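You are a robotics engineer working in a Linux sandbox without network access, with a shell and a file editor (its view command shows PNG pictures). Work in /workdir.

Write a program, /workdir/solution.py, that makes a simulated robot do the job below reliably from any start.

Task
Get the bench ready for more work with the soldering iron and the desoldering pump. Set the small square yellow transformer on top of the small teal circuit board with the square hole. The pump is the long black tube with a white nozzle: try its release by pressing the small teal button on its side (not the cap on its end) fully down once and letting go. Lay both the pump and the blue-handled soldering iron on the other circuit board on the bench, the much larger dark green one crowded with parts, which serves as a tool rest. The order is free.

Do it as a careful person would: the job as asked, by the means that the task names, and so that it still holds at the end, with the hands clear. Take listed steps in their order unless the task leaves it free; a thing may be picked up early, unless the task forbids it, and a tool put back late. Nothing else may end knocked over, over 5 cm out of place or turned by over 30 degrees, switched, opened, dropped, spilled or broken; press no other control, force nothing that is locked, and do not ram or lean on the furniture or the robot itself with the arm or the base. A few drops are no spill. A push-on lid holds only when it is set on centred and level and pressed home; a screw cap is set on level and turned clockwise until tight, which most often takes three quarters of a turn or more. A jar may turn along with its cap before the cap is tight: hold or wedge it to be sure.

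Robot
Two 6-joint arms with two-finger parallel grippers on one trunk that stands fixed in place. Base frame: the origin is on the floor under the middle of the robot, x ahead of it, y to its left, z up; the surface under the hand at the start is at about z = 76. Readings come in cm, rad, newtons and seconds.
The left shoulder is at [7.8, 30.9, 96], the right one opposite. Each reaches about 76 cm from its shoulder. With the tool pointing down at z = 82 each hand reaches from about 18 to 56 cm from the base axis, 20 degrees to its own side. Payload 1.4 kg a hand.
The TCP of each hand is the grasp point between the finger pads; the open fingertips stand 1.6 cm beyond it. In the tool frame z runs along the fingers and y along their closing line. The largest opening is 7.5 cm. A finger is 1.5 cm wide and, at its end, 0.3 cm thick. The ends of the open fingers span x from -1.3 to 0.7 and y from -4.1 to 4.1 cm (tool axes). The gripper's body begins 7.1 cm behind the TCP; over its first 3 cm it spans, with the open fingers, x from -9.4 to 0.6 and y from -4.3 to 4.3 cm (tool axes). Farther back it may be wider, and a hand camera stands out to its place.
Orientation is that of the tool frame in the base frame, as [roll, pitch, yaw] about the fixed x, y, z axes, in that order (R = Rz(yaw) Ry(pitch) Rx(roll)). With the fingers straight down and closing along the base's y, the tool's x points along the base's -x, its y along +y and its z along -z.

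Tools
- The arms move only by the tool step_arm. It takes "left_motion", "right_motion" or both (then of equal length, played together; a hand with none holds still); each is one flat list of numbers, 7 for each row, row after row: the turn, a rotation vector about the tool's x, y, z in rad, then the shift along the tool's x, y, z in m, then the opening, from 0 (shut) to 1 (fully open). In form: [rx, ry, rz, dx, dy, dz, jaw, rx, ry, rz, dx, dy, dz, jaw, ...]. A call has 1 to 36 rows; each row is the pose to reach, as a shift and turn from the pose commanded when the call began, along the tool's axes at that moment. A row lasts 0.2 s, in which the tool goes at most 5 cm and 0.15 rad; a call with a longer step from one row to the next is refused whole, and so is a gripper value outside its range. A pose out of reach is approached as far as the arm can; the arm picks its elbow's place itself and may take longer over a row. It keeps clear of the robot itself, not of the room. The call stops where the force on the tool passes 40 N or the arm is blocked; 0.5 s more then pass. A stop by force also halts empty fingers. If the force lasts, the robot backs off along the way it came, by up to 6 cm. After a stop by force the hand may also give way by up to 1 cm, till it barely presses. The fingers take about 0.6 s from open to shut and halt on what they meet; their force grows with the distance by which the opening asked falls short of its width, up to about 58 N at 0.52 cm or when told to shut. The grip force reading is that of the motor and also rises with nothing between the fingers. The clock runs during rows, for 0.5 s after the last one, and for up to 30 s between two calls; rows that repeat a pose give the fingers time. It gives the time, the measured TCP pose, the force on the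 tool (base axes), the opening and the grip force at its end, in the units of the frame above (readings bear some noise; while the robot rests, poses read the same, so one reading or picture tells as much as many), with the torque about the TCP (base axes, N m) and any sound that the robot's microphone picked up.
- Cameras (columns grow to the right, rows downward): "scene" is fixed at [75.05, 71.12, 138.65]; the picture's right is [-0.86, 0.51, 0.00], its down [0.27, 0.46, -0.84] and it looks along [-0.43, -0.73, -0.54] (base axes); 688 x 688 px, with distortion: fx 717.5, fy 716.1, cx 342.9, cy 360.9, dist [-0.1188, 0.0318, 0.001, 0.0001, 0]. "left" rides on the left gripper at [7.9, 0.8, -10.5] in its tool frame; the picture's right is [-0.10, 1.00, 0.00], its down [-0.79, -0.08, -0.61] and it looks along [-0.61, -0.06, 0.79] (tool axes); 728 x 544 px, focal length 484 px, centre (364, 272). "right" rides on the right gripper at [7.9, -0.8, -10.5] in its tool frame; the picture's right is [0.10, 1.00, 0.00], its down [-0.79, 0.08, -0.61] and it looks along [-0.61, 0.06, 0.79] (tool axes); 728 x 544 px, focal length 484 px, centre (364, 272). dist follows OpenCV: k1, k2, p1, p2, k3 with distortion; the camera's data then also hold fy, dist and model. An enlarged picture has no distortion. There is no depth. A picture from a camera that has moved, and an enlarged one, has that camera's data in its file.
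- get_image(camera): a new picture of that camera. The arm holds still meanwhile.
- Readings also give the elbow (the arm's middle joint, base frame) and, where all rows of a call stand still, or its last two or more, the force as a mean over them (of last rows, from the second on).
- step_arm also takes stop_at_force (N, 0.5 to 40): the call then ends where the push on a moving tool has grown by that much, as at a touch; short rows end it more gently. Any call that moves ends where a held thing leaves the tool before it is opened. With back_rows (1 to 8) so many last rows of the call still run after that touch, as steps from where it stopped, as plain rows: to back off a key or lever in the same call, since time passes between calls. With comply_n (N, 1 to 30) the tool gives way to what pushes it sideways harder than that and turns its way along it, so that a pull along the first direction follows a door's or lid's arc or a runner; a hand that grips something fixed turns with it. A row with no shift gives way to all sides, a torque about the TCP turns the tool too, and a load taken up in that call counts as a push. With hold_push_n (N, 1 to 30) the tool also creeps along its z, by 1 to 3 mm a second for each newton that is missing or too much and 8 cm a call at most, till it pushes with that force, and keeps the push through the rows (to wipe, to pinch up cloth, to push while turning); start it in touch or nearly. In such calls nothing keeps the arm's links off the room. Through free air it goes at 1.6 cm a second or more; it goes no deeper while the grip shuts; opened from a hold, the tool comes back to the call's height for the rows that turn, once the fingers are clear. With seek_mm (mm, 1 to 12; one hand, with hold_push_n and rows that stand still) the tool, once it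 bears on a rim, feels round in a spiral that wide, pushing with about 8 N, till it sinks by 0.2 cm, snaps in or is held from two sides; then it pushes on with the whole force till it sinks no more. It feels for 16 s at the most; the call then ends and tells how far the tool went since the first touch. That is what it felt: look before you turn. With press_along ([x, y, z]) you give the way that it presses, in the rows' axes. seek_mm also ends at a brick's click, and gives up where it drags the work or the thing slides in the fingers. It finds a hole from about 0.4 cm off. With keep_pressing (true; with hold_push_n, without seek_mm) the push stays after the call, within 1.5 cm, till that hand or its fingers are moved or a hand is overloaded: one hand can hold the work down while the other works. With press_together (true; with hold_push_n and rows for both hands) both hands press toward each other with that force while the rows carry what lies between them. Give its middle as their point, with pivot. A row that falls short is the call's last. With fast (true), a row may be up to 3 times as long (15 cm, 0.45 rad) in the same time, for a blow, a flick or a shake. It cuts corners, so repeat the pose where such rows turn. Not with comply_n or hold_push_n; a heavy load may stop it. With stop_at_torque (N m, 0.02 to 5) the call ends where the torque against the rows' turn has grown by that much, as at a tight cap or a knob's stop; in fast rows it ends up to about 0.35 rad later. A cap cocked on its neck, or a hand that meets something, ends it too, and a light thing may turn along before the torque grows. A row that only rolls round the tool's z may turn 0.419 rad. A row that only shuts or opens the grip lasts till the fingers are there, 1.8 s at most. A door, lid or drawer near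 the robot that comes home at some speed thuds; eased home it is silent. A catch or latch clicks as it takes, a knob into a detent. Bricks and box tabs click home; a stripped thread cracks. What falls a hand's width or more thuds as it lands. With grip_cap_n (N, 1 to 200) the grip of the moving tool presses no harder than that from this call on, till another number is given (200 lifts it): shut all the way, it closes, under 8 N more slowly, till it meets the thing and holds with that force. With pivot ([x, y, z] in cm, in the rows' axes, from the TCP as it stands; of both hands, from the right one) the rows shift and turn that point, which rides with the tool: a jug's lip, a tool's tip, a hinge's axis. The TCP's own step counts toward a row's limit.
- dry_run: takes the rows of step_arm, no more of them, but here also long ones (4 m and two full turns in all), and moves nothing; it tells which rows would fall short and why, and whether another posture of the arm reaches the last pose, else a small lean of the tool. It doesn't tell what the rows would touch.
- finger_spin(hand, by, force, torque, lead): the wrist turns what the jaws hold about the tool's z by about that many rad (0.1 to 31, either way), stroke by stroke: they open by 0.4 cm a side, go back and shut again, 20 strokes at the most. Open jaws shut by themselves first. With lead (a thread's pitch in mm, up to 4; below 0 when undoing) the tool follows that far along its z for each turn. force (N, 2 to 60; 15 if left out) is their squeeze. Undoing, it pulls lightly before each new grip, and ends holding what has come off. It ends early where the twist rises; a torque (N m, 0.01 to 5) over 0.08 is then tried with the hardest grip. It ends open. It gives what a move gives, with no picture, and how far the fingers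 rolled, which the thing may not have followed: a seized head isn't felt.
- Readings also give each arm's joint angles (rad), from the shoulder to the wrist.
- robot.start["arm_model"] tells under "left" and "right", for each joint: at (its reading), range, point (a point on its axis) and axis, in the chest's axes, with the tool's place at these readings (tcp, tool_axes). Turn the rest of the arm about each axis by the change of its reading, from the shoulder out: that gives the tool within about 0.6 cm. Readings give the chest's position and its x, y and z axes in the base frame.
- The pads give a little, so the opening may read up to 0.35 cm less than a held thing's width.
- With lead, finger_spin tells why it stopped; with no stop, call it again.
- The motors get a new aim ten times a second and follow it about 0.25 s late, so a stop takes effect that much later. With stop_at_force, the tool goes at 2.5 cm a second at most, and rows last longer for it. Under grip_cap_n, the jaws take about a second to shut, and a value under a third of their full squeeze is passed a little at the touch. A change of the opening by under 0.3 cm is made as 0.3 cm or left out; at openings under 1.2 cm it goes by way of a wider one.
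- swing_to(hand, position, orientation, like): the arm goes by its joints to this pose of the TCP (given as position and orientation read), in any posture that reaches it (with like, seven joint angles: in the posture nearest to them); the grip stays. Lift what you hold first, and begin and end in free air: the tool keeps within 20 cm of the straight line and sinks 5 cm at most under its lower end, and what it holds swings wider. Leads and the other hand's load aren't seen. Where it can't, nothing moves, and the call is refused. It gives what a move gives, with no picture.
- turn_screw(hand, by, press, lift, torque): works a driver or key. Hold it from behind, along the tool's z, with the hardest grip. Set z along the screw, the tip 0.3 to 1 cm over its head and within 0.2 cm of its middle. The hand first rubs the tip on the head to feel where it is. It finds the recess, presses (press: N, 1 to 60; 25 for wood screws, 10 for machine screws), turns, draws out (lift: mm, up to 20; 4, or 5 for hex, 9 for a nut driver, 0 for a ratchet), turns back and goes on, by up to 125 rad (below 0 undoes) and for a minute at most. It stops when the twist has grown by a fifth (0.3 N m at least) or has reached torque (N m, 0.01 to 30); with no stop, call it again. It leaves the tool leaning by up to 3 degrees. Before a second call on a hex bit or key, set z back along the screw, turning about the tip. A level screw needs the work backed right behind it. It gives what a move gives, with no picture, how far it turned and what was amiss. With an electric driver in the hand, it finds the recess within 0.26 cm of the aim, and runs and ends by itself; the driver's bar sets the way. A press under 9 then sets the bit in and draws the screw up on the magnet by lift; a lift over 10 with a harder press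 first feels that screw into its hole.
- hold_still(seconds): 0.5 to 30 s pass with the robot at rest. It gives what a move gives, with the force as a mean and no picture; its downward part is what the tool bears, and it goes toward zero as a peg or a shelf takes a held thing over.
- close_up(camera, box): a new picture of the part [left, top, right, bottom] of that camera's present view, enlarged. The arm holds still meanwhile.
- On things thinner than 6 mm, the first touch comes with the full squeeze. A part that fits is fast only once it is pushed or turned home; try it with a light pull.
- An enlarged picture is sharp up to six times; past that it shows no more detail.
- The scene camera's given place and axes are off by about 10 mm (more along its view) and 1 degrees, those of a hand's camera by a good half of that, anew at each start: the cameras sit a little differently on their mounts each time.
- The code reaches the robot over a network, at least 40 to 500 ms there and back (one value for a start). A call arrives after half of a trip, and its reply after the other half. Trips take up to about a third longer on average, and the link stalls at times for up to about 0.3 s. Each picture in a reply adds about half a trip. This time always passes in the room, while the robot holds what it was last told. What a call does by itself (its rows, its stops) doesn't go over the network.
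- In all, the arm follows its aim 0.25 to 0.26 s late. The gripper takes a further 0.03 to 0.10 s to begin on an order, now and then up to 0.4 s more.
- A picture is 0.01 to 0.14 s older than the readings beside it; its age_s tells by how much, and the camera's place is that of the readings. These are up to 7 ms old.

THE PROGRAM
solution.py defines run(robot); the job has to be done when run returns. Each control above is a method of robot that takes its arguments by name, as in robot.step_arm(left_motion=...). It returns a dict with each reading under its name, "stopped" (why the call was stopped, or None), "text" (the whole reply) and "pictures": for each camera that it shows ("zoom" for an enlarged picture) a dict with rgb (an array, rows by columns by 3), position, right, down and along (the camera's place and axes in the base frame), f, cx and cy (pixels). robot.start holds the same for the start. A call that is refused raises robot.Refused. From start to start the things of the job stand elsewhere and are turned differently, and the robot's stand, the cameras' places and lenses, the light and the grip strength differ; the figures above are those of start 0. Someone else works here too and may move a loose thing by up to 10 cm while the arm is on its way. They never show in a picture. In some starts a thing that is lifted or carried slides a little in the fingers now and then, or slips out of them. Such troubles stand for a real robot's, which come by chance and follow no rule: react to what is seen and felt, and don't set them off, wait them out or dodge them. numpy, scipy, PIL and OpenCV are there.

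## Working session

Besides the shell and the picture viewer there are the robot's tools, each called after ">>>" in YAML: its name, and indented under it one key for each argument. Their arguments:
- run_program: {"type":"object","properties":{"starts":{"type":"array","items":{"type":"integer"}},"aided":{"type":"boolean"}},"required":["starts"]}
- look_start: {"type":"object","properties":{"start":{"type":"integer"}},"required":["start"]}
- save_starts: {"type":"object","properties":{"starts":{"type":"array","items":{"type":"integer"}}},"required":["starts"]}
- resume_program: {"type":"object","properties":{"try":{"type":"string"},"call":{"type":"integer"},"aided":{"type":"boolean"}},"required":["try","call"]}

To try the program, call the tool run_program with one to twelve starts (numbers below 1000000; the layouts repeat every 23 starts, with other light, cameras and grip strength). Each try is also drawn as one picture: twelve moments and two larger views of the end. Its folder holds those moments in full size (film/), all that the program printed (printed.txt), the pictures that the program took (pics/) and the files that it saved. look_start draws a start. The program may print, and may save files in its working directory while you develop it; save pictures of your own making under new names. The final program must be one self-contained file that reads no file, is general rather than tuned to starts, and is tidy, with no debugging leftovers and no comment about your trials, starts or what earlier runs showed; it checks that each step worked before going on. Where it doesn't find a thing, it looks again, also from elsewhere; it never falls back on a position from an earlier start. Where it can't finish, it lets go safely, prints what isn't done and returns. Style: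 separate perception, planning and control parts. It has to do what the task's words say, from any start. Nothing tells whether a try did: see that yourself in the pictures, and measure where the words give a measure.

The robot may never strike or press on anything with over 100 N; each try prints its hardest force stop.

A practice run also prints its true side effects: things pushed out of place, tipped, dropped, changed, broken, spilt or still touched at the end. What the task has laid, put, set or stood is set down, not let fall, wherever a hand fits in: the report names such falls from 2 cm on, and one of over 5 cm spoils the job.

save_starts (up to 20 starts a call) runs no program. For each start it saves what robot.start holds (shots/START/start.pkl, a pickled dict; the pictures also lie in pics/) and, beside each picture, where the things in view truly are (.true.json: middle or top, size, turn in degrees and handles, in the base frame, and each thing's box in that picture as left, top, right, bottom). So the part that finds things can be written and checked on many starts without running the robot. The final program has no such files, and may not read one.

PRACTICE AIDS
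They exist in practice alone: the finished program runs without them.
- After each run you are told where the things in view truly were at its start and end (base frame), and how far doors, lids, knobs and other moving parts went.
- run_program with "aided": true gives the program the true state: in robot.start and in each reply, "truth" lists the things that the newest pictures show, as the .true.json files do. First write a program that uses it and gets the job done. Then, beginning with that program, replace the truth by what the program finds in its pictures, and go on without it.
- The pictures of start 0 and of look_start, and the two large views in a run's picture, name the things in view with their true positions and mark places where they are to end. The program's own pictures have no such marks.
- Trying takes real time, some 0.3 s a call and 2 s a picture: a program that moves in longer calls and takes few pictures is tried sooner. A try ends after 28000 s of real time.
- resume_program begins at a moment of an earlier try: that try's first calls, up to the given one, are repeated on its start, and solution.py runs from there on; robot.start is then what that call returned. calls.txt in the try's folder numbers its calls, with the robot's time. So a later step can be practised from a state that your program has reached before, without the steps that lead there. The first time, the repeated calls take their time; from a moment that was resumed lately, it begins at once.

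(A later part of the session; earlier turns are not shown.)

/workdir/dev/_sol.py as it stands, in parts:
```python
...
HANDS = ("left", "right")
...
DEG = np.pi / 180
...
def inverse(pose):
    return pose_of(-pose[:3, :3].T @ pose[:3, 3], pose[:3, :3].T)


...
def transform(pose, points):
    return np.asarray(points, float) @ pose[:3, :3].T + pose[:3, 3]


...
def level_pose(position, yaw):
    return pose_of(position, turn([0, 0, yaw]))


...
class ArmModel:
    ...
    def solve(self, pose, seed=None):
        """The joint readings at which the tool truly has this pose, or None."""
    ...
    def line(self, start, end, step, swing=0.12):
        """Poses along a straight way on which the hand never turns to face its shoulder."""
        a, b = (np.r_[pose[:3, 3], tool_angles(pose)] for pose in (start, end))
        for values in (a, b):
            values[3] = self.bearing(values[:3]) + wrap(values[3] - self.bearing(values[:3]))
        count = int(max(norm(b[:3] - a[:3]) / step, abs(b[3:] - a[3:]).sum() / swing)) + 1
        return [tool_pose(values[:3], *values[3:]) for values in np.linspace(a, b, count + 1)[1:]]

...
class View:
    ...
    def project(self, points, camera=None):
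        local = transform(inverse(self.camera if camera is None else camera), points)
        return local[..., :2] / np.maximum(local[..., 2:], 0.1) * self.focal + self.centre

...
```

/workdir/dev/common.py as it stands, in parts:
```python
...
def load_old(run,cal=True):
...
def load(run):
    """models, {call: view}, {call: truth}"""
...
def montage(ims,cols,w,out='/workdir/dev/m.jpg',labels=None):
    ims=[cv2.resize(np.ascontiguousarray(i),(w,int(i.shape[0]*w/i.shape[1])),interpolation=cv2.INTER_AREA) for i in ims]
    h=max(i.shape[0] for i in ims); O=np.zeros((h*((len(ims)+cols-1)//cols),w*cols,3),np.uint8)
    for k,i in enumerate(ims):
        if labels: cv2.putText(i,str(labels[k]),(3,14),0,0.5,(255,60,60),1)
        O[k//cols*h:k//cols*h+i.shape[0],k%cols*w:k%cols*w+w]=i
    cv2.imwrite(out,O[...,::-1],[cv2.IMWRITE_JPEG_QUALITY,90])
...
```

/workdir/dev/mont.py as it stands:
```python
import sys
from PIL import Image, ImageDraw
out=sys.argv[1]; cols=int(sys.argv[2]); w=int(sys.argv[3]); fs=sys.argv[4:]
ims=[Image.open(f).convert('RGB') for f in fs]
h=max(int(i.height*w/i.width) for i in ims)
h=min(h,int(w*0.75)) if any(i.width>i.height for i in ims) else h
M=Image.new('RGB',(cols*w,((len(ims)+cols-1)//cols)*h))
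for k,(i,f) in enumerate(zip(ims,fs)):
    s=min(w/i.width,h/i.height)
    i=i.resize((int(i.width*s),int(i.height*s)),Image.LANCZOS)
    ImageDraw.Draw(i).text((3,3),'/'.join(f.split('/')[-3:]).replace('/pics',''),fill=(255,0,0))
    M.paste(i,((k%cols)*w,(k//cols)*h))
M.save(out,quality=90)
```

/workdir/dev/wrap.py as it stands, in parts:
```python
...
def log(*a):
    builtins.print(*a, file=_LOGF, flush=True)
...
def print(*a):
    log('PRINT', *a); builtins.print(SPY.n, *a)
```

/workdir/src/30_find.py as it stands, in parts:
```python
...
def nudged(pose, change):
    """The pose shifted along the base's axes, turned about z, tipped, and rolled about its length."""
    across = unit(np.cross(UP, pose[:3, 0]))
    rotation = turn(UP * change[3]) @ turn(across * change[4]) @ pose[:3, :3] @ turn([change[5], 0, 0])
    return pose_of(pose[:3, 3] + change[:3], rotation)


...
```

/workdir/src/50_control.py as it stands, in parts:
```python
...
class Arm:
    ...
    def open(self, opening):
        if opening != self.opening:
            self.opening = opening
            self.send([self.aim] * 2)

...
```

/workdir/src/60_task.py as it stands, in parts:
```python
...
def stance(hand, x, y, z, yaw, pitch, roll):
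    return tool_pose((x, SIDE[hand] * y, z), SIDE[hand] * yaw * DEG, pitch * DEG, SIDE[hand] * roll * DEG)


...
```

>>> run_program:
  starts: [2]
  aided: true

```text
start 2: the program ran to its end; ended at 501 s after 282 calls; force stops 0; side effects: pump is still touched; desoldering pump was let fall 3 cm into its place; picture: runs/008_start2/film.png
truly, at the start (base frame, cm): small transformer middle [37.6, 10.4, 76.6], turned 169.0 degrees; power circuit board middle [27.1, 12.5, 76.9], turned -94.0 degrees; pump release button middle [45.6, 21.1, 78.1], slid to -0.0 (shut 0.0, open 0.2); desoldering pump middle [45.8, 18.2, 77.1], turned -98.0 degrees; wide green scrap board middle [44.5, -15.6, 76.8], turned -94.0 degrees; soldering iron middle [57.3, 0.5, 77.1], turned -173.0 degrees; pump plunger middle [46.8, 25.8, 77.1], slid to -0.0 (shut 0.0, open 4.0); iron temperature wheel middle [63.3, 1.0, 77.6], turned to 25.0 degrees (shut -125.0, open 125.0); white solvent dish middle [59.0, -29.0, 77.7], turned -90.0 degrees; large screwdriver middle [71.0, 33.5, 77.1], turned -15.0 degrees; steel parts dish middle [67.0, -18.0, 77.0], turned -90.0 degrees
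truly, at the end (base frame, cm): small transformer middle [37.6, 10.4, 76.6], turned 169.0 degrees; power circuit board middle [27.1, 12.5, 76.9], turned -94.0 degrees; pump release button middle [45.9, -2.7, 76.5], slid to -0.0 (shut 0.0, open 0.2); desoldering pump middle [48.8, -3.8, 77.1], turned -2.0 degrees; wide green scrap board middle [44.5, -15.6, 76.8], turned -94.0 degrees; soldering iron middle [57.3, 0.5, 77.1], turned -174.0 degrees; iron temperature wheel middle [63.3, 0.9, 77.6], turned to 25.0 degrees (shut -125.0, open 125.0); pump plunger middle [41.1, -3.6, 77.1], slid to -0.0 (shut 0.0, open 4.0); steel parts dish middle [67.0, -18.0, 77.0], turned -90.0 degrees; soldering iron cord middle [69.2, 15.5, 76.7]; white solvent dish middle [59.0, -29.0, 77.7], turned -90.0 degrees; spliced stiff wire middle [77.2, -19.4, 76.3], turned -82.0 degrees; alcohol bottle middle [75.0, -29.5, 81.8], turned -90.0 degrees; small screwdriver middle [73.3, 29.2, 76.7], turned -18.0 degrees; large screwdriver middle [71.0, 33.5, 77.1], turned -15.0 degrees; nipper handle middle [71.5, 34.0, 77.8], turned to 29.8 degrees (shut 0.0, open 30.0)
truly, parts that move: pump release button slides from 0 (shut) to 2 (open) mm: -0 at the start, -0 to 2 on the way, -0 at the end; pump plunger slides from 0 (shut) to 40 (open) mm: -0 at the start, -0 to -0 on the way, -0 at the end; iron temperature wheel turns from -125 (shut) to 125 (open) degrees: 25 at the start, 25 to 25 on the way, 25 at the end; nipper handle turns from 0 (shut) to 30 (open) degrees: 29.8 at the start, 29.8 to 29.8 on the way, 29.8 at the end; bench outlet switch turns from -12 (shut) to 12 (open) degrees: -12 at the start, -12 to -12 on the way, -12 at the end
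rm's reach
282 Trouble: a pose is out of the right arm's reach
282 Trouble: a pose is out of the right arm's reach
282 Trouble: a pose is out of the right arm's reach
282 Trouble: a pose is out of the right arm's reach
282 Trouble: a pose is out of the right arm's reach
282 Trouble: a pose is out of the right arm's reach
282 Trouble: a pose is out of the right arm's reach
282 Trouble: a pose is out of the right arm's reach
282 Trouble: a pose is out of the right arm's reach
282 Trouble: a pose is out of the right arm's reach
282 Trouble: a pose is out of the right arm's reach
282 Trouble: a pose is out of the right arm's reach
282 Trouble: a pose is out of the right arm's reach
282 Trouble: a pose is out of the right arm's reach
282 Trouble: a pose is out of the right arm's reach
282 Trouble: a pose is out of the right arm's reach
282 Trouble: a pose is out of the right arm's reach
282 Trouble: a pose is out of the right arm's reach
282 Trouble: a pose is out of the right arm's reach
282 Trouble: a pose is out of the right arm's reach
282 Trouble: a pose is out of the right arm's reach
282 Trouble: a pose is out of the right arm's reach
282 Trouble: a pose is out of the right arm's reach
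282 Trouble: a pose is out of the right arm's reach
282 Trouble: a pose is out of the right arm's reach
282 Trouble: a pose is out of the right arm's reach
282 Trouble: a pose is out of the right arm's reach
282 Trouble: a pose is out of the right arm's reach
282 Trouble: a pose is out of the right arm's reach
282 Trouble: a pose is out of the right arm's reach
282 Trouble: a pose is out of the right arm's reach
282 Trouble: a pose is out of the right arm's reach
282 Trouble: a pose is out of the right arm's reach
282 Trouble: a pose is out of the right arm's reach
282 Trouble: a pose is out of the right arm's reach
282 Trouble: a pose is out of the right arm's reach
282 Trouble: a pose is out of the right arm's reach
282 Trouble: a pose is out of the right arm's reach
282 Trouble: a pose is out of the right arm's reach
282 Trouble: a pose is out of the right arm's reach
282 Trouble: a pose is out of the right arm's reach
282 Trouble: a pose is out of the right arm's reach
282 Trouble: a pose is out of the right arm's reach
282 Trouble: a pose is out of the right arm's reach
282 Trouble: a pose is out of the right arm's reach
282 Not done: the soldering iron is not on the green board; the desoldering pump is not on the green board; the transformer is not on the teal board
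```

```bash
cd /workdir && grep -v '^   \[' runs/008_start2/log.txt | cut -c1-170 | head -70
```

```text
calibrated 14.9 [ 0.05 -0.43  0.47 -0.05  0.34  1.17] [ 0.66 -1.38  0.82 -2.2   0.47  1.09]
39 note soldering iron True (57.90,0.83,77.19|y-174 e7 r0) [0.24] ('true', [57.3, 0.5, 77.1], -173.0) 4.8s
39 note desoldering pump True (45.66,18.41,77.18|y-98 e-0 r28) [0.9] ('true', [45.8, 18.2, 77.1], -98.0) 1.1s
39 note transformer True (37.47,10.56,76.76|y169 e0 r-0) [0.79] ('true', [37.6, 10.4, 76.6], 169.0) 1.0s
39 note green board True (44.40,-15.40,76.75|y86 e0 r0) [0.84] ('true', [44.5, -15.6, 76.8], -94.0) 1.4s
39 note teal board True (27.20,12.60,76.85|y-96 e0 r0) [0.67] ('true', [27.1, 12.5, 76.9], -94.0) 1.5s
45 note green board True (44.40,-15.40,76.75|y86 e0 r0) [0.84] ('true', [44.5, -15.6, 76.8], -94.0) 1.4s
52 note soldering iron True (57.36,0.77,77.28|y-174 e5 r0) [0.46] ('true', [57.3, 0.5, 77.1], -173.0) 0.4s
52 is_in_place soldering iron False  [0.46] ('true', [57.3, 0.5, 77.1], -173.0) 0.0s
52 plan_grasp soldering iron [right G(0.3,180,25,5)]    0.8s
56 track_thing soldering iron None  [0.15] ('true', [57.3, 0.5, 77.1], -173.0) 0.0s
56 note soldering iron True (58.20,0.76,77.20|y-169 e12 r-0) [0.56] ('true', [57.3, 0.5, 77.1], -173.0) 0.1s
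PRINT Trouble: the soldering iron is no longer where it was seen
63 note green board True (44.40,-15.40,76.75|y86 e0 r0) [0.84] ('true', [44.5, -15.6, 76.8], -94.0) 1.4s
70 note soldering iron True (57.36,0.76,77.29|y-174 e4 r-0) [0.44] ('true', [57.3, 0.5, 77.1], -173.0) 0.4s
70 is_in_place soldering iron False  [0.44] ('true', [57.3, 0.5, 77.1], -173.0) 0.0s
70 plan_grasp soldering iron [right G(0.3,180,25,5)]    0.8s
74 track_thing soldering iron None  [0.07] ('true', [57.3, 0.5, 77.1], -173.0) 0.1s
74 note soldering iron True (58.33,0.79,77.20|y-169 e13 r-0) [0.47] ('true', [57.3, 0.5, 77.1], -173.0) 0.1s
PRINT Trouble: the soldering iron is no longer where it was seen
81 note green board True (44.40,-15.40,76.75|y86 e0 r0) [0.85] ('true', [44.5, -15.6, 76.8], -94.0) 1.2s
88 note soldering iron True (57.42,0.74,77.27|y-174 e5 r0) [0.45] ('true', [57.3, 0.5, 77.1], -173.0) 0.3s
88 is_in_place soldering iron False  [0.45] ('true', [57.3, 0.5, 77.1], -173.0) 0.0s
88 plan_grasp soldering iron [right G(0.3,180,25,5)]    0.7s
92 track_thing soldering iron None  [0.15] ('true', [57.3, 0.5, 77.1], -173.0) 0.0s
92 note soldering iron True (58.25,0.65,77.20|y-170 e12 r0) [0.56] ('true', [57.3, 0.5, 77.1], -173.0) 0.1s
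PRINT Trouble: the soldering iron is no longer where it was seen
99 note green board True (44.40,-15.40,76.75|y86 e0 r0) [0.84] ('true', [44.5, -15.6, 76.8], -94.0) 1.4s
PRINT Trouble: the left arm stopped: out of reach
110 note green board True (44.40,-15.40,76.75|y86 e0 r0) [0.84] ('true', [44.5, -15.6, 76.8], -94.0) 1.4s
117 note soldering iron True (57.40,0.78,77.26|y-174 e5 r0) [0.48] ('true', [57.3, 0.5, 77.1], -173.0) 0.6s
117 is_in_place soldering iron False  [0.48] ('true', [57.3, 0.5, 77.1], -173.0) 0.0s
117 plan_grasp soldering iron [right G(0.3,180,25,5)]    0.7s
121 track_thing soldering iron None  [0.15] ('true', [57.3, 0.5, 77.1], -173.0) 0.0s
121 note soldering iron True (58.29,0.76,77.20|y-169 e13 r0) [0.54] ('true', [57.3, 0.5, 77.1], -173.0) 0.2s
PRINT Trouble: the soldering iron is no longer where it was seen
128 note green board True (44.40,-15.40,76.75|y86 e0 r0) [0.84] ('true', [44.5, -15.6, 76.8], -94.0) 1.4s
135 note soldering iron True (57.38,0.73,77.29|y-174 e4 r0) [0.46] ('true', [57.3, 0.5, 77.1], -173.0) 0.5s
135 is_in_place soldering iron False  [0.46] ('true', [57.3, 0.5, 77.1], -173.0) 0.0s
142 note green board True (44.40,-15.40,76.75|y86 e0 r0) [0.83] ('true', [44.5, -15.6, 76.8], -94.0) 1.3s
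149 note desoldering pump True (45.65,18.27,77.23|y-98 e1 r30) [0.98] ('true', [45.8, 18.2, 77.1], -98.0) 0.3s
149 is_in_place desoldering pump False  [0.98] ('true', [45.8, 18.2, 77.1], -98.0) 0.0s
149 plan_grasp desoldering pump [left G(4.8,0,0,0)]    2.5s
152 track_thing desoldering pump (45.74,18.33,77.23|y-98 e1 r30)  [0.74] ('true', [45.8, 18.2, 77.1], -98.0) 0.0s
158 settle  0.28  [0.74]  0.0s
159 track_thing desoldering pump (45.76,18.33,77.23|y-98 e1 r30)  [0.75] ('true', [45.8, 18.2, 77.1], -98.0) 0.0s
163 settle  0.05  [0.75]  0.0s
165 plan_meeting  [1.62 (49.32,0.66,82.04|y179 e1 r-124) G(-2.9,0,0,90)]    0.3s
PRINT Trouble: the left arm stopped: out of reach
172 lower  True (46.37,10.27,81.58|y107 e-1 r-179) [0.75]  0.0s
184 note green board True (44.40,-15.40,76.75|y86 e0 r0) [0.85] ('true', [44.5, -15.6, 76.8], -94.0) 1.2s
191 note desoldering pump True (43.58,14.01,77.22|y-74 e2 r107) [0.73] ('true', [43.6, 13.9, 77.1], -74.0) 0.3s
197 note desoldering pump True (43.59,13.96,77.21|y-74 e1 r114) [0.77] ('true', [43.6, 13.9, 77.1], -74.0) 0.4s
197 is_in_place desoldering pump False  [0.77] ('true', [43.6, 13.9, 77.1], -74.0) 0.0s
197 plan_grasp desoldering pump [right G(4.8,0,-10,0)]    6.1s
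201 track_thing desoldering pump (43.61,14.15,77.21|y-74 e1 r114)  [0.74] ('true', [43.6, 13.9, 77.1], -74.0) 0.0s
207 settle  0.21  [0.74]  0.0s
208 track_thing desoldering pump None  [0.0] ('true', [43.6, 13.9, 77.1], -74.0) 0.0s
208 note desoldering pump False (43.61,14.15,77.21|y-74 e1 r114) [] ('true', [43.6, 13.9, 77.1], -74.0) 0.0s
PRINT Trouble: the desoldering pump is no longer where it was seen
220 note green board True (44.40,-15.40,76.75|y86 e0 r0) [0.85] ('true', [44.5, -15.6, 76.8], -94.0) 1.3s
227 note desoldering pump True (43.56,13.98,77.21|y-74 e1 r114) [0.75] ('true', [43.6, 13.9, 77.1], -74.0) 0.5s
227 is_in_place desoldering pump False  [0.75] ('true', [43.6, 13.9, 77.1], -74.0) 0.0s
227 plan_grasp desoldering pump [right G(4.8,0,-10,0)]    6.1s
231 track_thing desoldering pump (43.61,14.16,77.21|y-74 e1 r114)  [0.74] ('true', [43.6, 13.9, 77.1], -74.0) 0.0s
234 settle  0.11  [0.74]  0.0s
235 track_thing desoldering pump (43.67,14.00,77.21|y-74 e1 r114)  [0.75] ('true', [43.6, 13.9, 77.1], -74.0) 0.0s
240 settle  0.25  [0.75]  0.0s
242 plan_meeting  [6.29 (54.09,-2.05,84.40|y176 e3 r108) G(-2.9,0,30,90)]    0.9s
249 measure_held_pump desoldering pump (49.44,0.29,84.18|y-15 e-1 r-168)  [0.75] ('true', [49.7, -0.1, 84.3], -15.0) 0.0s
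```

```bash
cd /workdir && sed -n '/^242 plan/,$p' runs/008_start2/log.txt | cut -c1-150 | head -50; cat > dev/txt.py <<'E'
import pickle,sys
D=pickle.load(open('/workdir/runs/'+sys.argv[1]+'/log.pkl','rb'))
for c in D['calls']:
    if 'text' in c and (str(c['n']) in sys.argv[2:] or (len(sys.argv)==2 and 'reach' in c['text'])):
        print(c['n'],' | '.join(l for l in c['text'].split('\n') if not l.startswith(('left_','right_','chest','time','left joints','right joints')) or 'joint angles' in l))
E
python dev/txt.py 008_start2; python dev/mont.py dev/m.jpg 4 480 $(for n in 048 050 052 056 152 159 208 245 247 249; do ls runs/008_start2/v$n.jpg; done) $(ls runs/008_start2/v2[5-9]*.jpg)
```

```text
242 plan_meeting  [6.29 (54.09,-2.05,84.40|y176 e3 r108) G(-2.9,0,30,90)]    0.9s
   [243] t451 r rows21 jaw0.0  [54.35 -2.38 84.5 ] F [-12.4  -1.    3.6] w 2.05 33.8   
   [244] t457 l rows27 jaw7.5  [42.5   8.53 90.83] F [-2.5  0.4  2.4] w 7.49 0.1   
   [245] picture left
   [246] t459 l rows4 jaw7.5  [41.51  9.43 86.35] F [-0.1  0.   2.4] w 7.49 0.0   
   [247] picture left
   [248] t460 l rows4 jaw7.5  [44.92  6.05 84.97] F [-2.1  1.   1.3] w 7.49 0.0   
   [249] picture left
249 measure_held_pump desoldering pump (49.44,0.29,84.18|y-15 e-1 r-168)  [0.75] ('true', [49.7, -0.1, 84.3], -15.0) 0.0s
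   [250] t462 l rows2 jaw5.0  [44.93  6.02 84.71] F [-1.9  0.4  1.7] w 5.02 0.1   
   [251] t464 l rows8 jaw5.0  [45.    4.87 84.23] F [ 0.9 -0.1 -2.1] w 5.02 0.0   
   [252] t466 l rows3 jaw5.0  [45.2   4.39 85.26] F [ 3.4 -1.  -5.5] w 5.02 0.1   
252 settle  0.20  [0.75]  0.0s
   [253] t468 l rows6 jaw5.0  [46.08  1.24 85.44] F [-2.4  1.6  2.3] w 5.02 0.0   
   [254] t468 l rows2 jaw5.0  [46.07  1.06 84.24] F [0.6 1.1 0.5] w 5.02 0.0   
   [255] t469 l rows1 jaw5.0  [46.06  1.06 84.26] F [ 1.6  0.4 -0.9] w 5.02 0.2   
   [256] t470 l rows1 jaw5.0  [45.99  1.03 84.27] F [-0.2  0.5 -1.2] w 5.02 0.1   
   [257] t471 l rows1 jaw5.0  [46.02  1.09 84.26] F [-1.3  0.4 -0.2] w 5.02 0.0   
257 settle  0.16  [0.75]  0.0s
   [258] picture left
   [259] t474 l rows6 jaw0.0 {'grip_cap_n': 40} [46.04  1.1  84.31] F [-0.4 -0.1 -0.7] w 2.29 34.2   
   [260] picture left
   [261] t475 l rows2 jaw5.0  [46.02  1.11 84.27] F [-0.2  1.   1.2] w 4.99 0.0   
   [262] t477 l rows7 jaw5.0  [45.09  5.4  84.36] F [ 2.3 -1.3 -3.6] w 4.99 0.2   
262 plan_set_down desoldering pump [0.05 (42.02,-10.78,78.26|y-94 e10 r180)]    0.2s
   [263] t482 l rows21 jaw5.0  [25.75 33.63 95.85] F [ 0.3 -0.3 -1.5] w 4.99 0.1   
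263 plan_set_down desoldering pump [0.05 (42.02,-10.78,78.26|y-94 e10 r180)]    0.2s
   [264] t484 r rows27 jaw0.0  [52.99 -3.55 84.27] F [-5.  -2.3  1.8] w 2.03 33.5   OOR
PRINT Trouble: the right arm stopped: out of reach
   [265] t485 l rows2 jaw5.9  [25.77 33.7  95.88] F [ 1.1 -0.3 -2.4] w 5.9 0.1   
   [266] t486 l rows3 jaw5.9  [25.77 33.65 96.85] F [-0.6 -1.7 -4.3] w 5.9 0.0   
   [267] t487 l rows2 jaw7.5  [25.8  33.63 96.85] F [-0.7  0.  -1.5] w 7.49 0.0   
   [268] t489 l rows5 jaw7.5  [ 25.61  33.59 100.16] F [-1.9 -0.7 -2.4] w 7.49 0.0   
   [269] t490 l rows2 jaw7.5  [ 25.61  33.59 100.16] F [-2.1 -0.5 -2.2] w 7.49 0.1   
   [270] t490 r rows1 jaw0.0  [53.01 -3.54 84.44] F [-2.  -0.7  1.1] w 2.03 33.7   
   [271] t491 r rows1 jaw0.0  [52.98 -3.54 84.12] F [-2.4 -1.6  0.9] w 2.03 32.6   
   [272] t492 r rows1 jaw0.0  [52.99 -3.48 83.95] F [-1.6  0.2  0.1] w 2.03 33.2   
   [273] t493 r rows1 jaw0.0  [53.03 -3.59 83.86] F [ 1.5  0.7 -0.8] w 2.03 33.1   
   [274] t494 r rows1 jaw0.0  [52.63 -3.72 82.27] F [ 3.1 -0.2 -2.2] w 2.03 32.5   
   [275] t495 r rows1 jaw0.0  [52.74 -3.7  82.25] F [ 6.4  1.5 -2.7] w 2.03 32.7   
   [276] t495 r rows1 jaw0.0  [52.77 -3.66 82.24] F [ 2.7  0.4 -1.5] w 2.03 33.3   
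   [277] t496 r rows1 jaw0.0  [52.74 -3.62 81.78] F [ 5.3  0.7 -2.2] w 2.03 32.9   
   [278] t497 r rows1 jaw0.0  [52.74 -3.6  81.73] F [ 0.1 -0.2 -0.3] w 2.03 32.9   
   [279] t498 r rows1 jaw0.0  [53.04 -3.55 82.07] F [-6.6 -2.5  2.1] w 2.03 33.3   
   [280] t499 r rows1 jaw0.0  [52.98 -3.55 82.22] F [-2.7 -0.8 -0.3] w 2.03 33.3   
280 lower  True (52.93,-3.14,82.02|y-174 e4 r115) [0.75]  0.0s
   [281] t500 r rows2 jaw2.9  [53.   -3.57 82.22] F [-3.  -1.1  0.2] w 2.94 0.0   
PRINT Trouble: a pose is out of the right arm's reach
PRINT Trouble: a pose is out of the right arm's reach
   [282] t501 r rows2 jaw7.5  [53.08 -3.4  82.97] F [-1.  -0.9  1.7] w 7.49 0.0   
103 left_joint angles: [0.513, 1.227, 0.0, 0.302, 1.372, 1.566, -0.468] | left hand out of reach, approached as far as the arm can: row 6 (row 6: the arm can't take that pose from this posture; short by 0.3 cm and 0.087 rad) | right_joint angles: [-0.162, -0.051, 0.0, 1.951, 1.276, 1.564, -0.176]
166 left_joint angles: [0.466, 1.203, 0.0, 0.583, 1.524, 1.391, -0.853] | left hand out of reach, approached as far as the arm can: row 7 (row 7: joint 4 at its end (1 is at the shoulder); short by 0.7 cm and 0.087 rad) | right_joint angles: [-0.164, -0.058, 0.0, 1.958, 1.278, 1.566, -0.175]
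264 left_joint angles: [-0.157, -0.082, 0.0, 1.993, 1.251, 1.557, -0.162] | right_joint angles: [0.22, 1.492, 0.0, 0.316, 1.164, 0.438, 0.286] | right hand out of reach, approached as far as the arm can: row 4 (row 4: the arm can't take that pose from this posture; short by 0.6 cm and 0.105 rad)
```

View /workdir/dev/m.jpg

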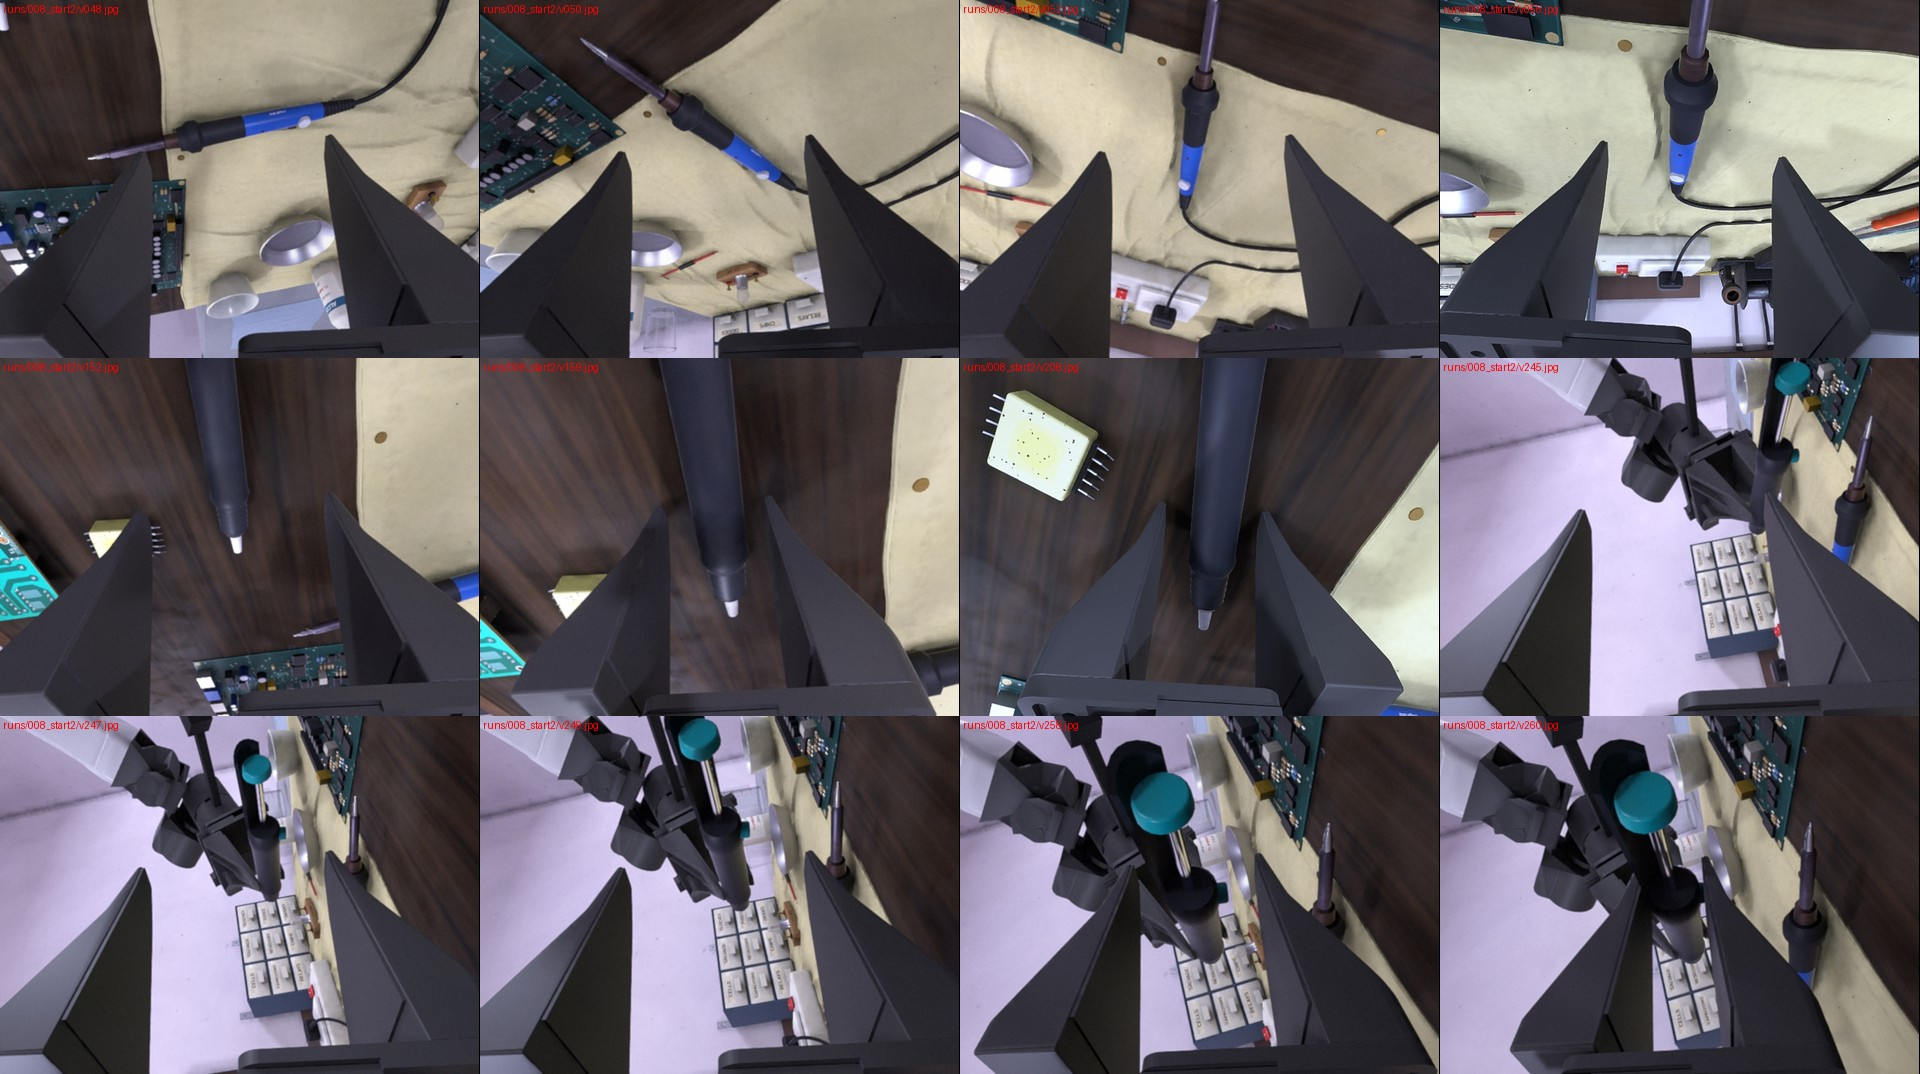

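```bash
cd /workdir/dev && cat > t.py <<'E'
from common import *
M,V,T=load('008_start2')
p=nudged(level_pose((57.25,.72,77.2),-173.5*DEG),[0,0,0,0,-4*DEG,0])
ims=[]
for n in (48,50):
    v=V[n]; t=transform(inverse(p),v.eye); a=np.arctan2(t[2],t[1])+np.pi/2
    X,Y=np.meshgrid(np.arange(-12,12,1/70),np.arange(-2,2,1/70))
    pts=transform(p,np.dstack([X,Y*np.cos(a),Y*np.sin(a)]))
    im=cv2.remap(v.rgb,v.project(pts).astype(np.float32),None,cv2.INTER_CUBIC)
    im=(255*(im/255)**.6).astype(np.uint8)
    for x in range(-11,12): cv2.line(im,((x+12)*70,0),((x+12)*70,280),(255,0,0),1); cv2.putText(im,str(x),((x+12)*70+2,12),0,.45,(255,0,0))
    for y in (70,140,210): cv2.line(im,(0,y),(1680,y),(255,0,0),1)
    ims.append(im); print(t)
montage(ims,1,1680)
E
python t.py
```

```text
[  4.92 -15.73  19.66]
[ 14.08 -11.31  16.65]
```

View /workdir/dev/m.jpg

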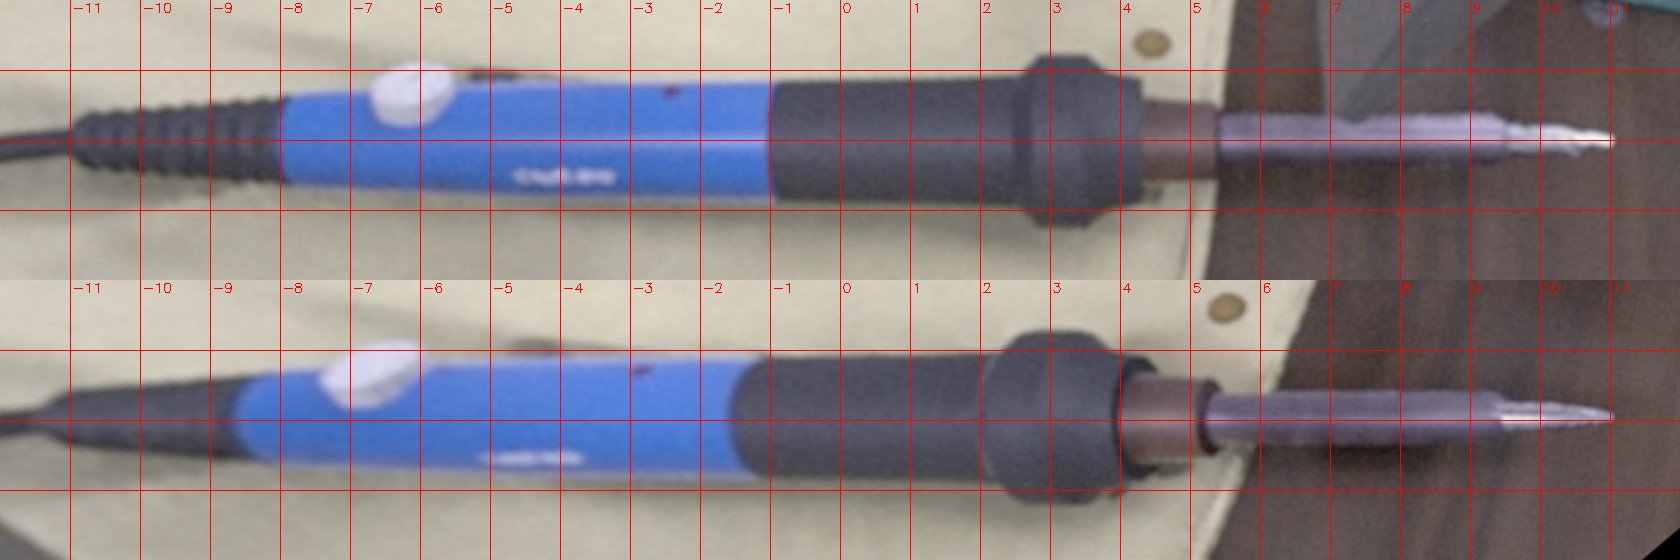

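```bash
cd /workdir/dev && cat > t.py <<'E'
from common import *
P=[(30,12,95,0,0,0),(38,5,90,-10,5,0),(50,12,87,-15,22,0),(38,14,87,-75,0,0),(40,12,86,0,5,-35),(40,18,84,0,0,15),(40,20,88,60,0,0),(32,24,86,-10,-18,0),(28,32,96,0,0,0)]
for s in (2,3,4,8,10,16):
    M,V,T=load_old(f'../runs/005_start{s}',False)
    for h in HANDS:
        W=[v for v in V if v.hand==h]; Q=np.array([v.angles for v in W]); G=np.array([M[h].solve(stance(h,*p),v.angles) for p,v in zip(P,W)])
        E=(Q-G)[1:]/DEG; D=np.sign(np.diff(G,axis=0))*(abs(np.diff(G,axis=0))>.1)
        up=[np.median(E[D[:,j]>0,j]) for j in range(6)]; dn=[np.median(E[D[:,j]<0,j]) for j in range(6)]
        print(s,h[0],'up',np.array(up),'down',np.array(dn))
        if s==2 and h=='left': print(np.c_[E,D])
E
python t.py
```

```text
2 l up [-0.23 -0.5  -0.02 -0.42 -0.48 -0.44] down [0.26 0.38 0.07 0.56 0.38 0.4 ]
[[-0.22 -0.5  -0.25  0.62 -0.41  0.35  0.    1.   -1.   -0.    0.   -1.  ]
 [ 0.35 -0.57 -0.18  0.71  0.45  0.6  -1.    0.    0.   -1.    0.   -1.  ]
 [-0.17  0.81 -0.09 -0.47 -0.27  0.4   1.   -1.    1.    1.   -0.   -1.  ]
 [ 0.17  0.72 -0.27  0.4   0.57 -0.42 -1.   -0.    1.   -1.   -1.    1.  ]
 [-0.29 -0.54  0.4  -0.42 -0.48 -0.49  1.    1.   -1.    1.    1.    0.  ]
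 [ 0.01  0.38  0.05  0.05  0.19 -0.46 -1.   -1.    1.   -0.   -1.    1.  ]
 [-0.1  -0.27 -0.28 -0.34 -0.34  0.32  0.    1.    0.    1.   -0.   -1.  ]
 [ 0.47  0.06  0.2  -0.4   0.19  0.58 -1.   -1.    1.    0.    0.   -1.  ]]
2 r up [-0.07 -0.35 -0.4  -0.11 -0.36 -0.27] down [ 0.17  0.78  0.19 -0.22  0.29  0.06]
3 l up [-0.23 -0.53 -0.42 -0.19 -0.31 -0.3 ] down [0.12 0.64 0.14 0.46 0.34 0.29]
3 r up [-0.36 -0.34 -0.59 -0.15 -0.48 -0.1 ] down [0.18 0.81 0.32 0.36 0.41 0.25]
4 l up [-0.29 -0.64 -0.4   0.01 -0.31 -0.42] down [0.32 0.76 0.43 0.63 0.6  0.23]
4 r up [-0.23 -0.4  -0.62 -0.13 -0.36 -0.09] down [0.29 0.49 0.21 0.48 0.46 0.27]
8 l up [-0.14 -0.73 -0.41  0.06 -0.49 -0.64] down [0.15 0.59 0.64 0.67 0.51 0.42]
8 r up [-0.19 -0.74 -0.35 -0.19 -0.37 -0.37] down [0.18 0.66 0.64 0.62 0.55 0.16]
10 l up [-0.37 -0.66 -0.38  0.01 -0.37 -0.59] down [0.1  0.41 0.55 0.34 0.29 0.34]
10 r up [-0.14 -0.62 -0.28 -0.21 -0.36 -0.1 ] down [0.25 0.46 0.49 0.31 0.52 0.43]
16 l up [-0.25 -0.3  -0.45  0.03 -0.31 -0.39] down [0.19 0.61 0.17 0.63 0.4  0.46]
16 r up [-0.05 -0.43 -0.34 -0.34 -0.37 -0.25] down [0.19 0.6  0.18 0.46 0.34 0.36]
```

```bash
cd /workdir && ls && wc -l src/*.py dev/*.py && cat src/10_head.py
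```

```text
__pycache__
dev
pics
runs
shots
solution.py
src
start0
   213 src/10_head.py
   213 src/20_camera.py
   403 src/30_find.py
   273 src/40_plan.py
   118 src/50_control.py
   270 src/60_task.py
  1490 dev/_sol.py
    85 dev/ba.py
    44 dev/base.py
     9 dev/cal.py
    60 dev/common.py
    23 dev/e1.py
    16 dev/e2.py
    15 dev/e3.py
    37 dev/e4.py
    54 dev/fing.py
    38 dev/fit.py
    28 dev/kin.py
    72 dev/lib0.py
    13 dev/mont.py
    13 dev/moves.py
    19 dev/plan.py
    13 dev/summ.py
    10 dev/t.py
     5 dev/txt.py
    82 dev/wrap.py
  3616 total
"""Tidies a soldering bench with two arms.

The hand cameras first calibrate the arms against the bench top. Then the iron is laid on the
green board, the pump's release is squeezed by one hand while the other holds the tube, the pump
is laid beside the iron, and the transformer is set on the teal board. Every step is looked at
again before the next one. Lengths are in cm, angles in rad, poses are 4 x 4 matrices.
"""
import itertools
from dataclasses import dataclass, replace
from functools import cache, cached_property

import cv2
import numpy as np
from scipy.ndimage import map_coordinates
from scipy.optimize import least_squares
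from scipy.spatial.transform import Rotation

HANDS = ("left", "right")
SIDE = {"left": 1, "right": -1}
OTHER = {"left": "right", "right": "left"}
DEG = np.pi / 180
UP = np.array([0.0, 0.0, 1.0])
FINGERS_DOWN = np.diag([-1.0, 1.0, -1.0])
BENCH_Z = 76.0
FULL_OPENING = 7.5
FINGER_REACH = 1.6


class StepFailed(Exception):
    """A step did not work as planned; it may be tried again."""


# ----------------------------------------------------------------------------------------------
# Geometry and kinematics
# ----------------------------------------------------------------------------------------------

def turn(rotvec):
    return cv2.Rodrigues(np.asarray(rotvec, float))[0]


def turn_vector(rotation):
    return Rotation.from_matrix(rotation).as_rotvec()


def pose_of(position=(0, 0, 0), rotation=np.eye(3)):
    pose = np.eye(4)
    pose[:3, :3], pose[:3, 3] = rotation, position
    return pose


def inverse(pose):
    return pose_of(-pose[:3, :3].T @ pose[:3, 3], pose[:3, :3].T)


def moved(pose, shift):
    """The pose shifted along the base's axes."""
    return pose_of(pose[:3, 3] + shift, pose[:3, :3])


def transform(pose, points):
    return np.asarray(points, float) @ pose[:3, :3].T + pose[:3, 3]


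def separation(a, b):
    """Distance and angle between two poses."""
    return norm(a[:3, 3] - b[:3, 3]), norm(turn_vector(a[:3, :3].T @ b[:3, :3]))


def norm(vectors):
    return np.linalg.norm(vectors, axis=-1)


def unit(vectors):
    return vectors / (norm(vectors)[..., None] + 1e-12)


def heading(yaw):
    return np.array([np.cos(yaw), np.sin(yaw), 0.0])


def yaw_of(vector):
    return np.arctan2(vector[1], vector[0])


def wrap(angle, period=2 * np.pi):
    return (angle + period / 2) % period - period / 2


def level_pose(position, yaw):
    return pose_of(position, turn([0, 0, yaw]))


def levelled(pose):
    return level_pose(pose[:3, 3], yaw_of(pose[:3, 0]))


def backed(tool, distance):
    """The tool's pose drawn back along its fingers."""
    return moved(tool, -distance * tool[:3, 2])


def tool_pose(position, yaw=0.0, pitch=0.0, roll=0.0):
    """Fingers down and camera facing `yaw`; they lean ahead by `pitch` and left by `roll`."""
    rotation = turn([0, 0, yaw]) @ turn([roll, 0, 0]) @ turn([0, -pitch, 0])
    return pose_of(position, rotation @ FINGERS_DOWN)


def tool_angles(pose):
    """The yaw, pitch and roll that `tool_pose` would take for this pose."""
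    return np.array([np.arctan2(-pose[0, 1], pose[1, 1]), np.arctan2(-pose[2, 0], -pose[2, 2]),
                     np.arcsin(np.clip(pose[2, 1], -1, 1))])


class ArmModel:
    """One arm's kinematics, with the errors of its readings and of its camera's mount."""

    JOINTS = [0, 1, 3, 4, 5, 6]
    LINK_WEIGHTS = np.array([0.0, 10.0, 9.0, 5.0, 0.0, 10.0])
    LIMIT_MARGIN = 0.05
    ELBOW_RANGE = (0.3, 2.75)
    LONGEST = 60.0

    def __init__(self, start, hand):
        model = start["arm_model"][hand]
        chest = pose_of(start["chest position"], np.array(start["chest axes"]).T)
        self.home = np.array(model["at"])[self.JOINTS]
        self.points = transform(chest, model["point"])[self.JOINTS]
        self.axes = unit(np.array(model["axis"])[self.JOINTS] @ chest[:3, :3].T)
        self.tool = chest @ pose_of(model["tcp"], np.array(model["tool_axes"]).T)
        self.tool[:3, :3] = turn(turn_vector(self.tool[:3, :3]))
        self.wrist = transform(inverse(self.tool), self.points[5]) - [0, 0, 3.5]
        limits = np.array(model["range"])[self.JOINTS] + [self.LIMIT_MARGIN, -self.LIMIT_MARGIN]
        limits[2] = self.ELBOW_RANGE
        self.low, self.high = limits.T
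        self.offsets = np.zeros(6)
        self.softness = np.zeros(6)
        self.base_shift = np.zeros(3)
        self.mount_error = np.eye(4)

    def chain(self, angles):
        """The tool's pose, and a point on each joint's axis and its direction."""
        rotation, shift, points, axes = np.eye(3), np.zeros(3), [], []
        for point, axis, change in zip(self.points, self.axes, angles - self.home):
            points.append(rotation @ point + shift)
            axes.append(rotation @ axis)
            rotation = rotation @ turn(axis * change)
            shift = points[-1] - rotation @ point
        return pose_of(shift, rotation) @ self.tool, np.array(points), np.array(axes)

    def gravity_torques(self, angles):
        tool, points, axes = self.chain(angles)
        middles = (points + np.vstack([points[1:], points[5] + 6 * tool[:3, 2]])) / 2
        levers = [self.LINK_WEIGHTS[j:] @ (middles[j:] - points[j]) / 100 for j in range(6)]
        return np.sum(np.cross(levers, -UP) * axes, axis=1)

    def angle_errors(self, angles):
        return self.offsets + self.softness * self.gravity_torques(angles)

    def read_pose(self, angles):
        return self.chain(angles)[0]

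    def true_pose(self, angles):
        return moved(self.read_pose(angles + self.angle_errors(angles)), self.base_shift)

    def bearing(self, position):
        """The direction from the shoulder to a place."""
        return yaw_of(position - self.points[0])

    def solve(self, pose, seed=None):
        """The joint readings at which the tool truly has this pose, or None."""
        angles = self.home.copy() if seed is None else seed.copy()
        if seed is None:
            angles[0] += self.axes[0, 2] * (self.bearing(pose[:3, 3]) - self.bearing(self.points[3]))
        goal = moved(pose, -self.base_shift)
        for _ in range(2):
            errors, last = self.angle_errors(angles), np.inf
            for step in itertools.count():
                tool, points, axes = self.chain(angles + errors)
                miss = np.r_[(goal[:3, 3] - tool[:3, 3]) / 20, turn_vector(goal[:3, :3] @ tool[:3, :3].T)]
                if norm(miss) < 5e-4:
                    break
                if step > 30 or (step > 5 and norm(miss) > 0.95 * last):
                    return None
                last = norm(miss)
                jacobian = np.vstack([np.cross(axes, tool[:3, 3] - points).T / 20, axes.T])
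                change = np.linalg.solve(jacobian.T @ jacobian + 1e-3 * np.eye(6), jacobian.T @ miss)
                angles = np.clip(angles + change / max(1.0, abs(change).max() / 0.6), self.low, self.high)
        return angles

    def line(self, start, end, step, swing=0.12):
        """Poses along a straight way on which the hand never turns to face its shoulder."""
        a, b = (np.r_[pose[:3, 3], tool_angles(pose)] for pose in (start, end))
        for values in (a, b):
            values[3] = self.bearing(values[:3]) + wrap(values[3] - self.bearing(values[:3]))
        count = int(max(norm(b[:3] - a[:3]) / step, abs(b[3:] - a[3:]).sum() / swing)) + 1
        return [tool_pose(values[:3], *values[3:]) for values in np.linspace(a, b, count + 1)[1:]]

    def may_reach(self, pose):
        """A quick test that rules out poses too far away or turned too far."""
        wrist = transform(pose, self.wrist)
        sideways = np.array([self.points[0, 1] - wrist[1], wrist[0] - self.points[0, 0], 0])
        return norm(wrist - self.points[0]) < self.LONGEST and unit(sideways) @ pose[:3, 1] > -0.45

    def reaches(self, *poses, slack=0.03):
        """Whether the arm gets to all these poses with `slack` left in each joint."""
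        angles = None
        for pose in poses:
            angles = self.solve(pose, angles)
            if angles is None or min((angles - self.low).min(), (self.high - angles).min()) < slack:
                return False
        return True
```

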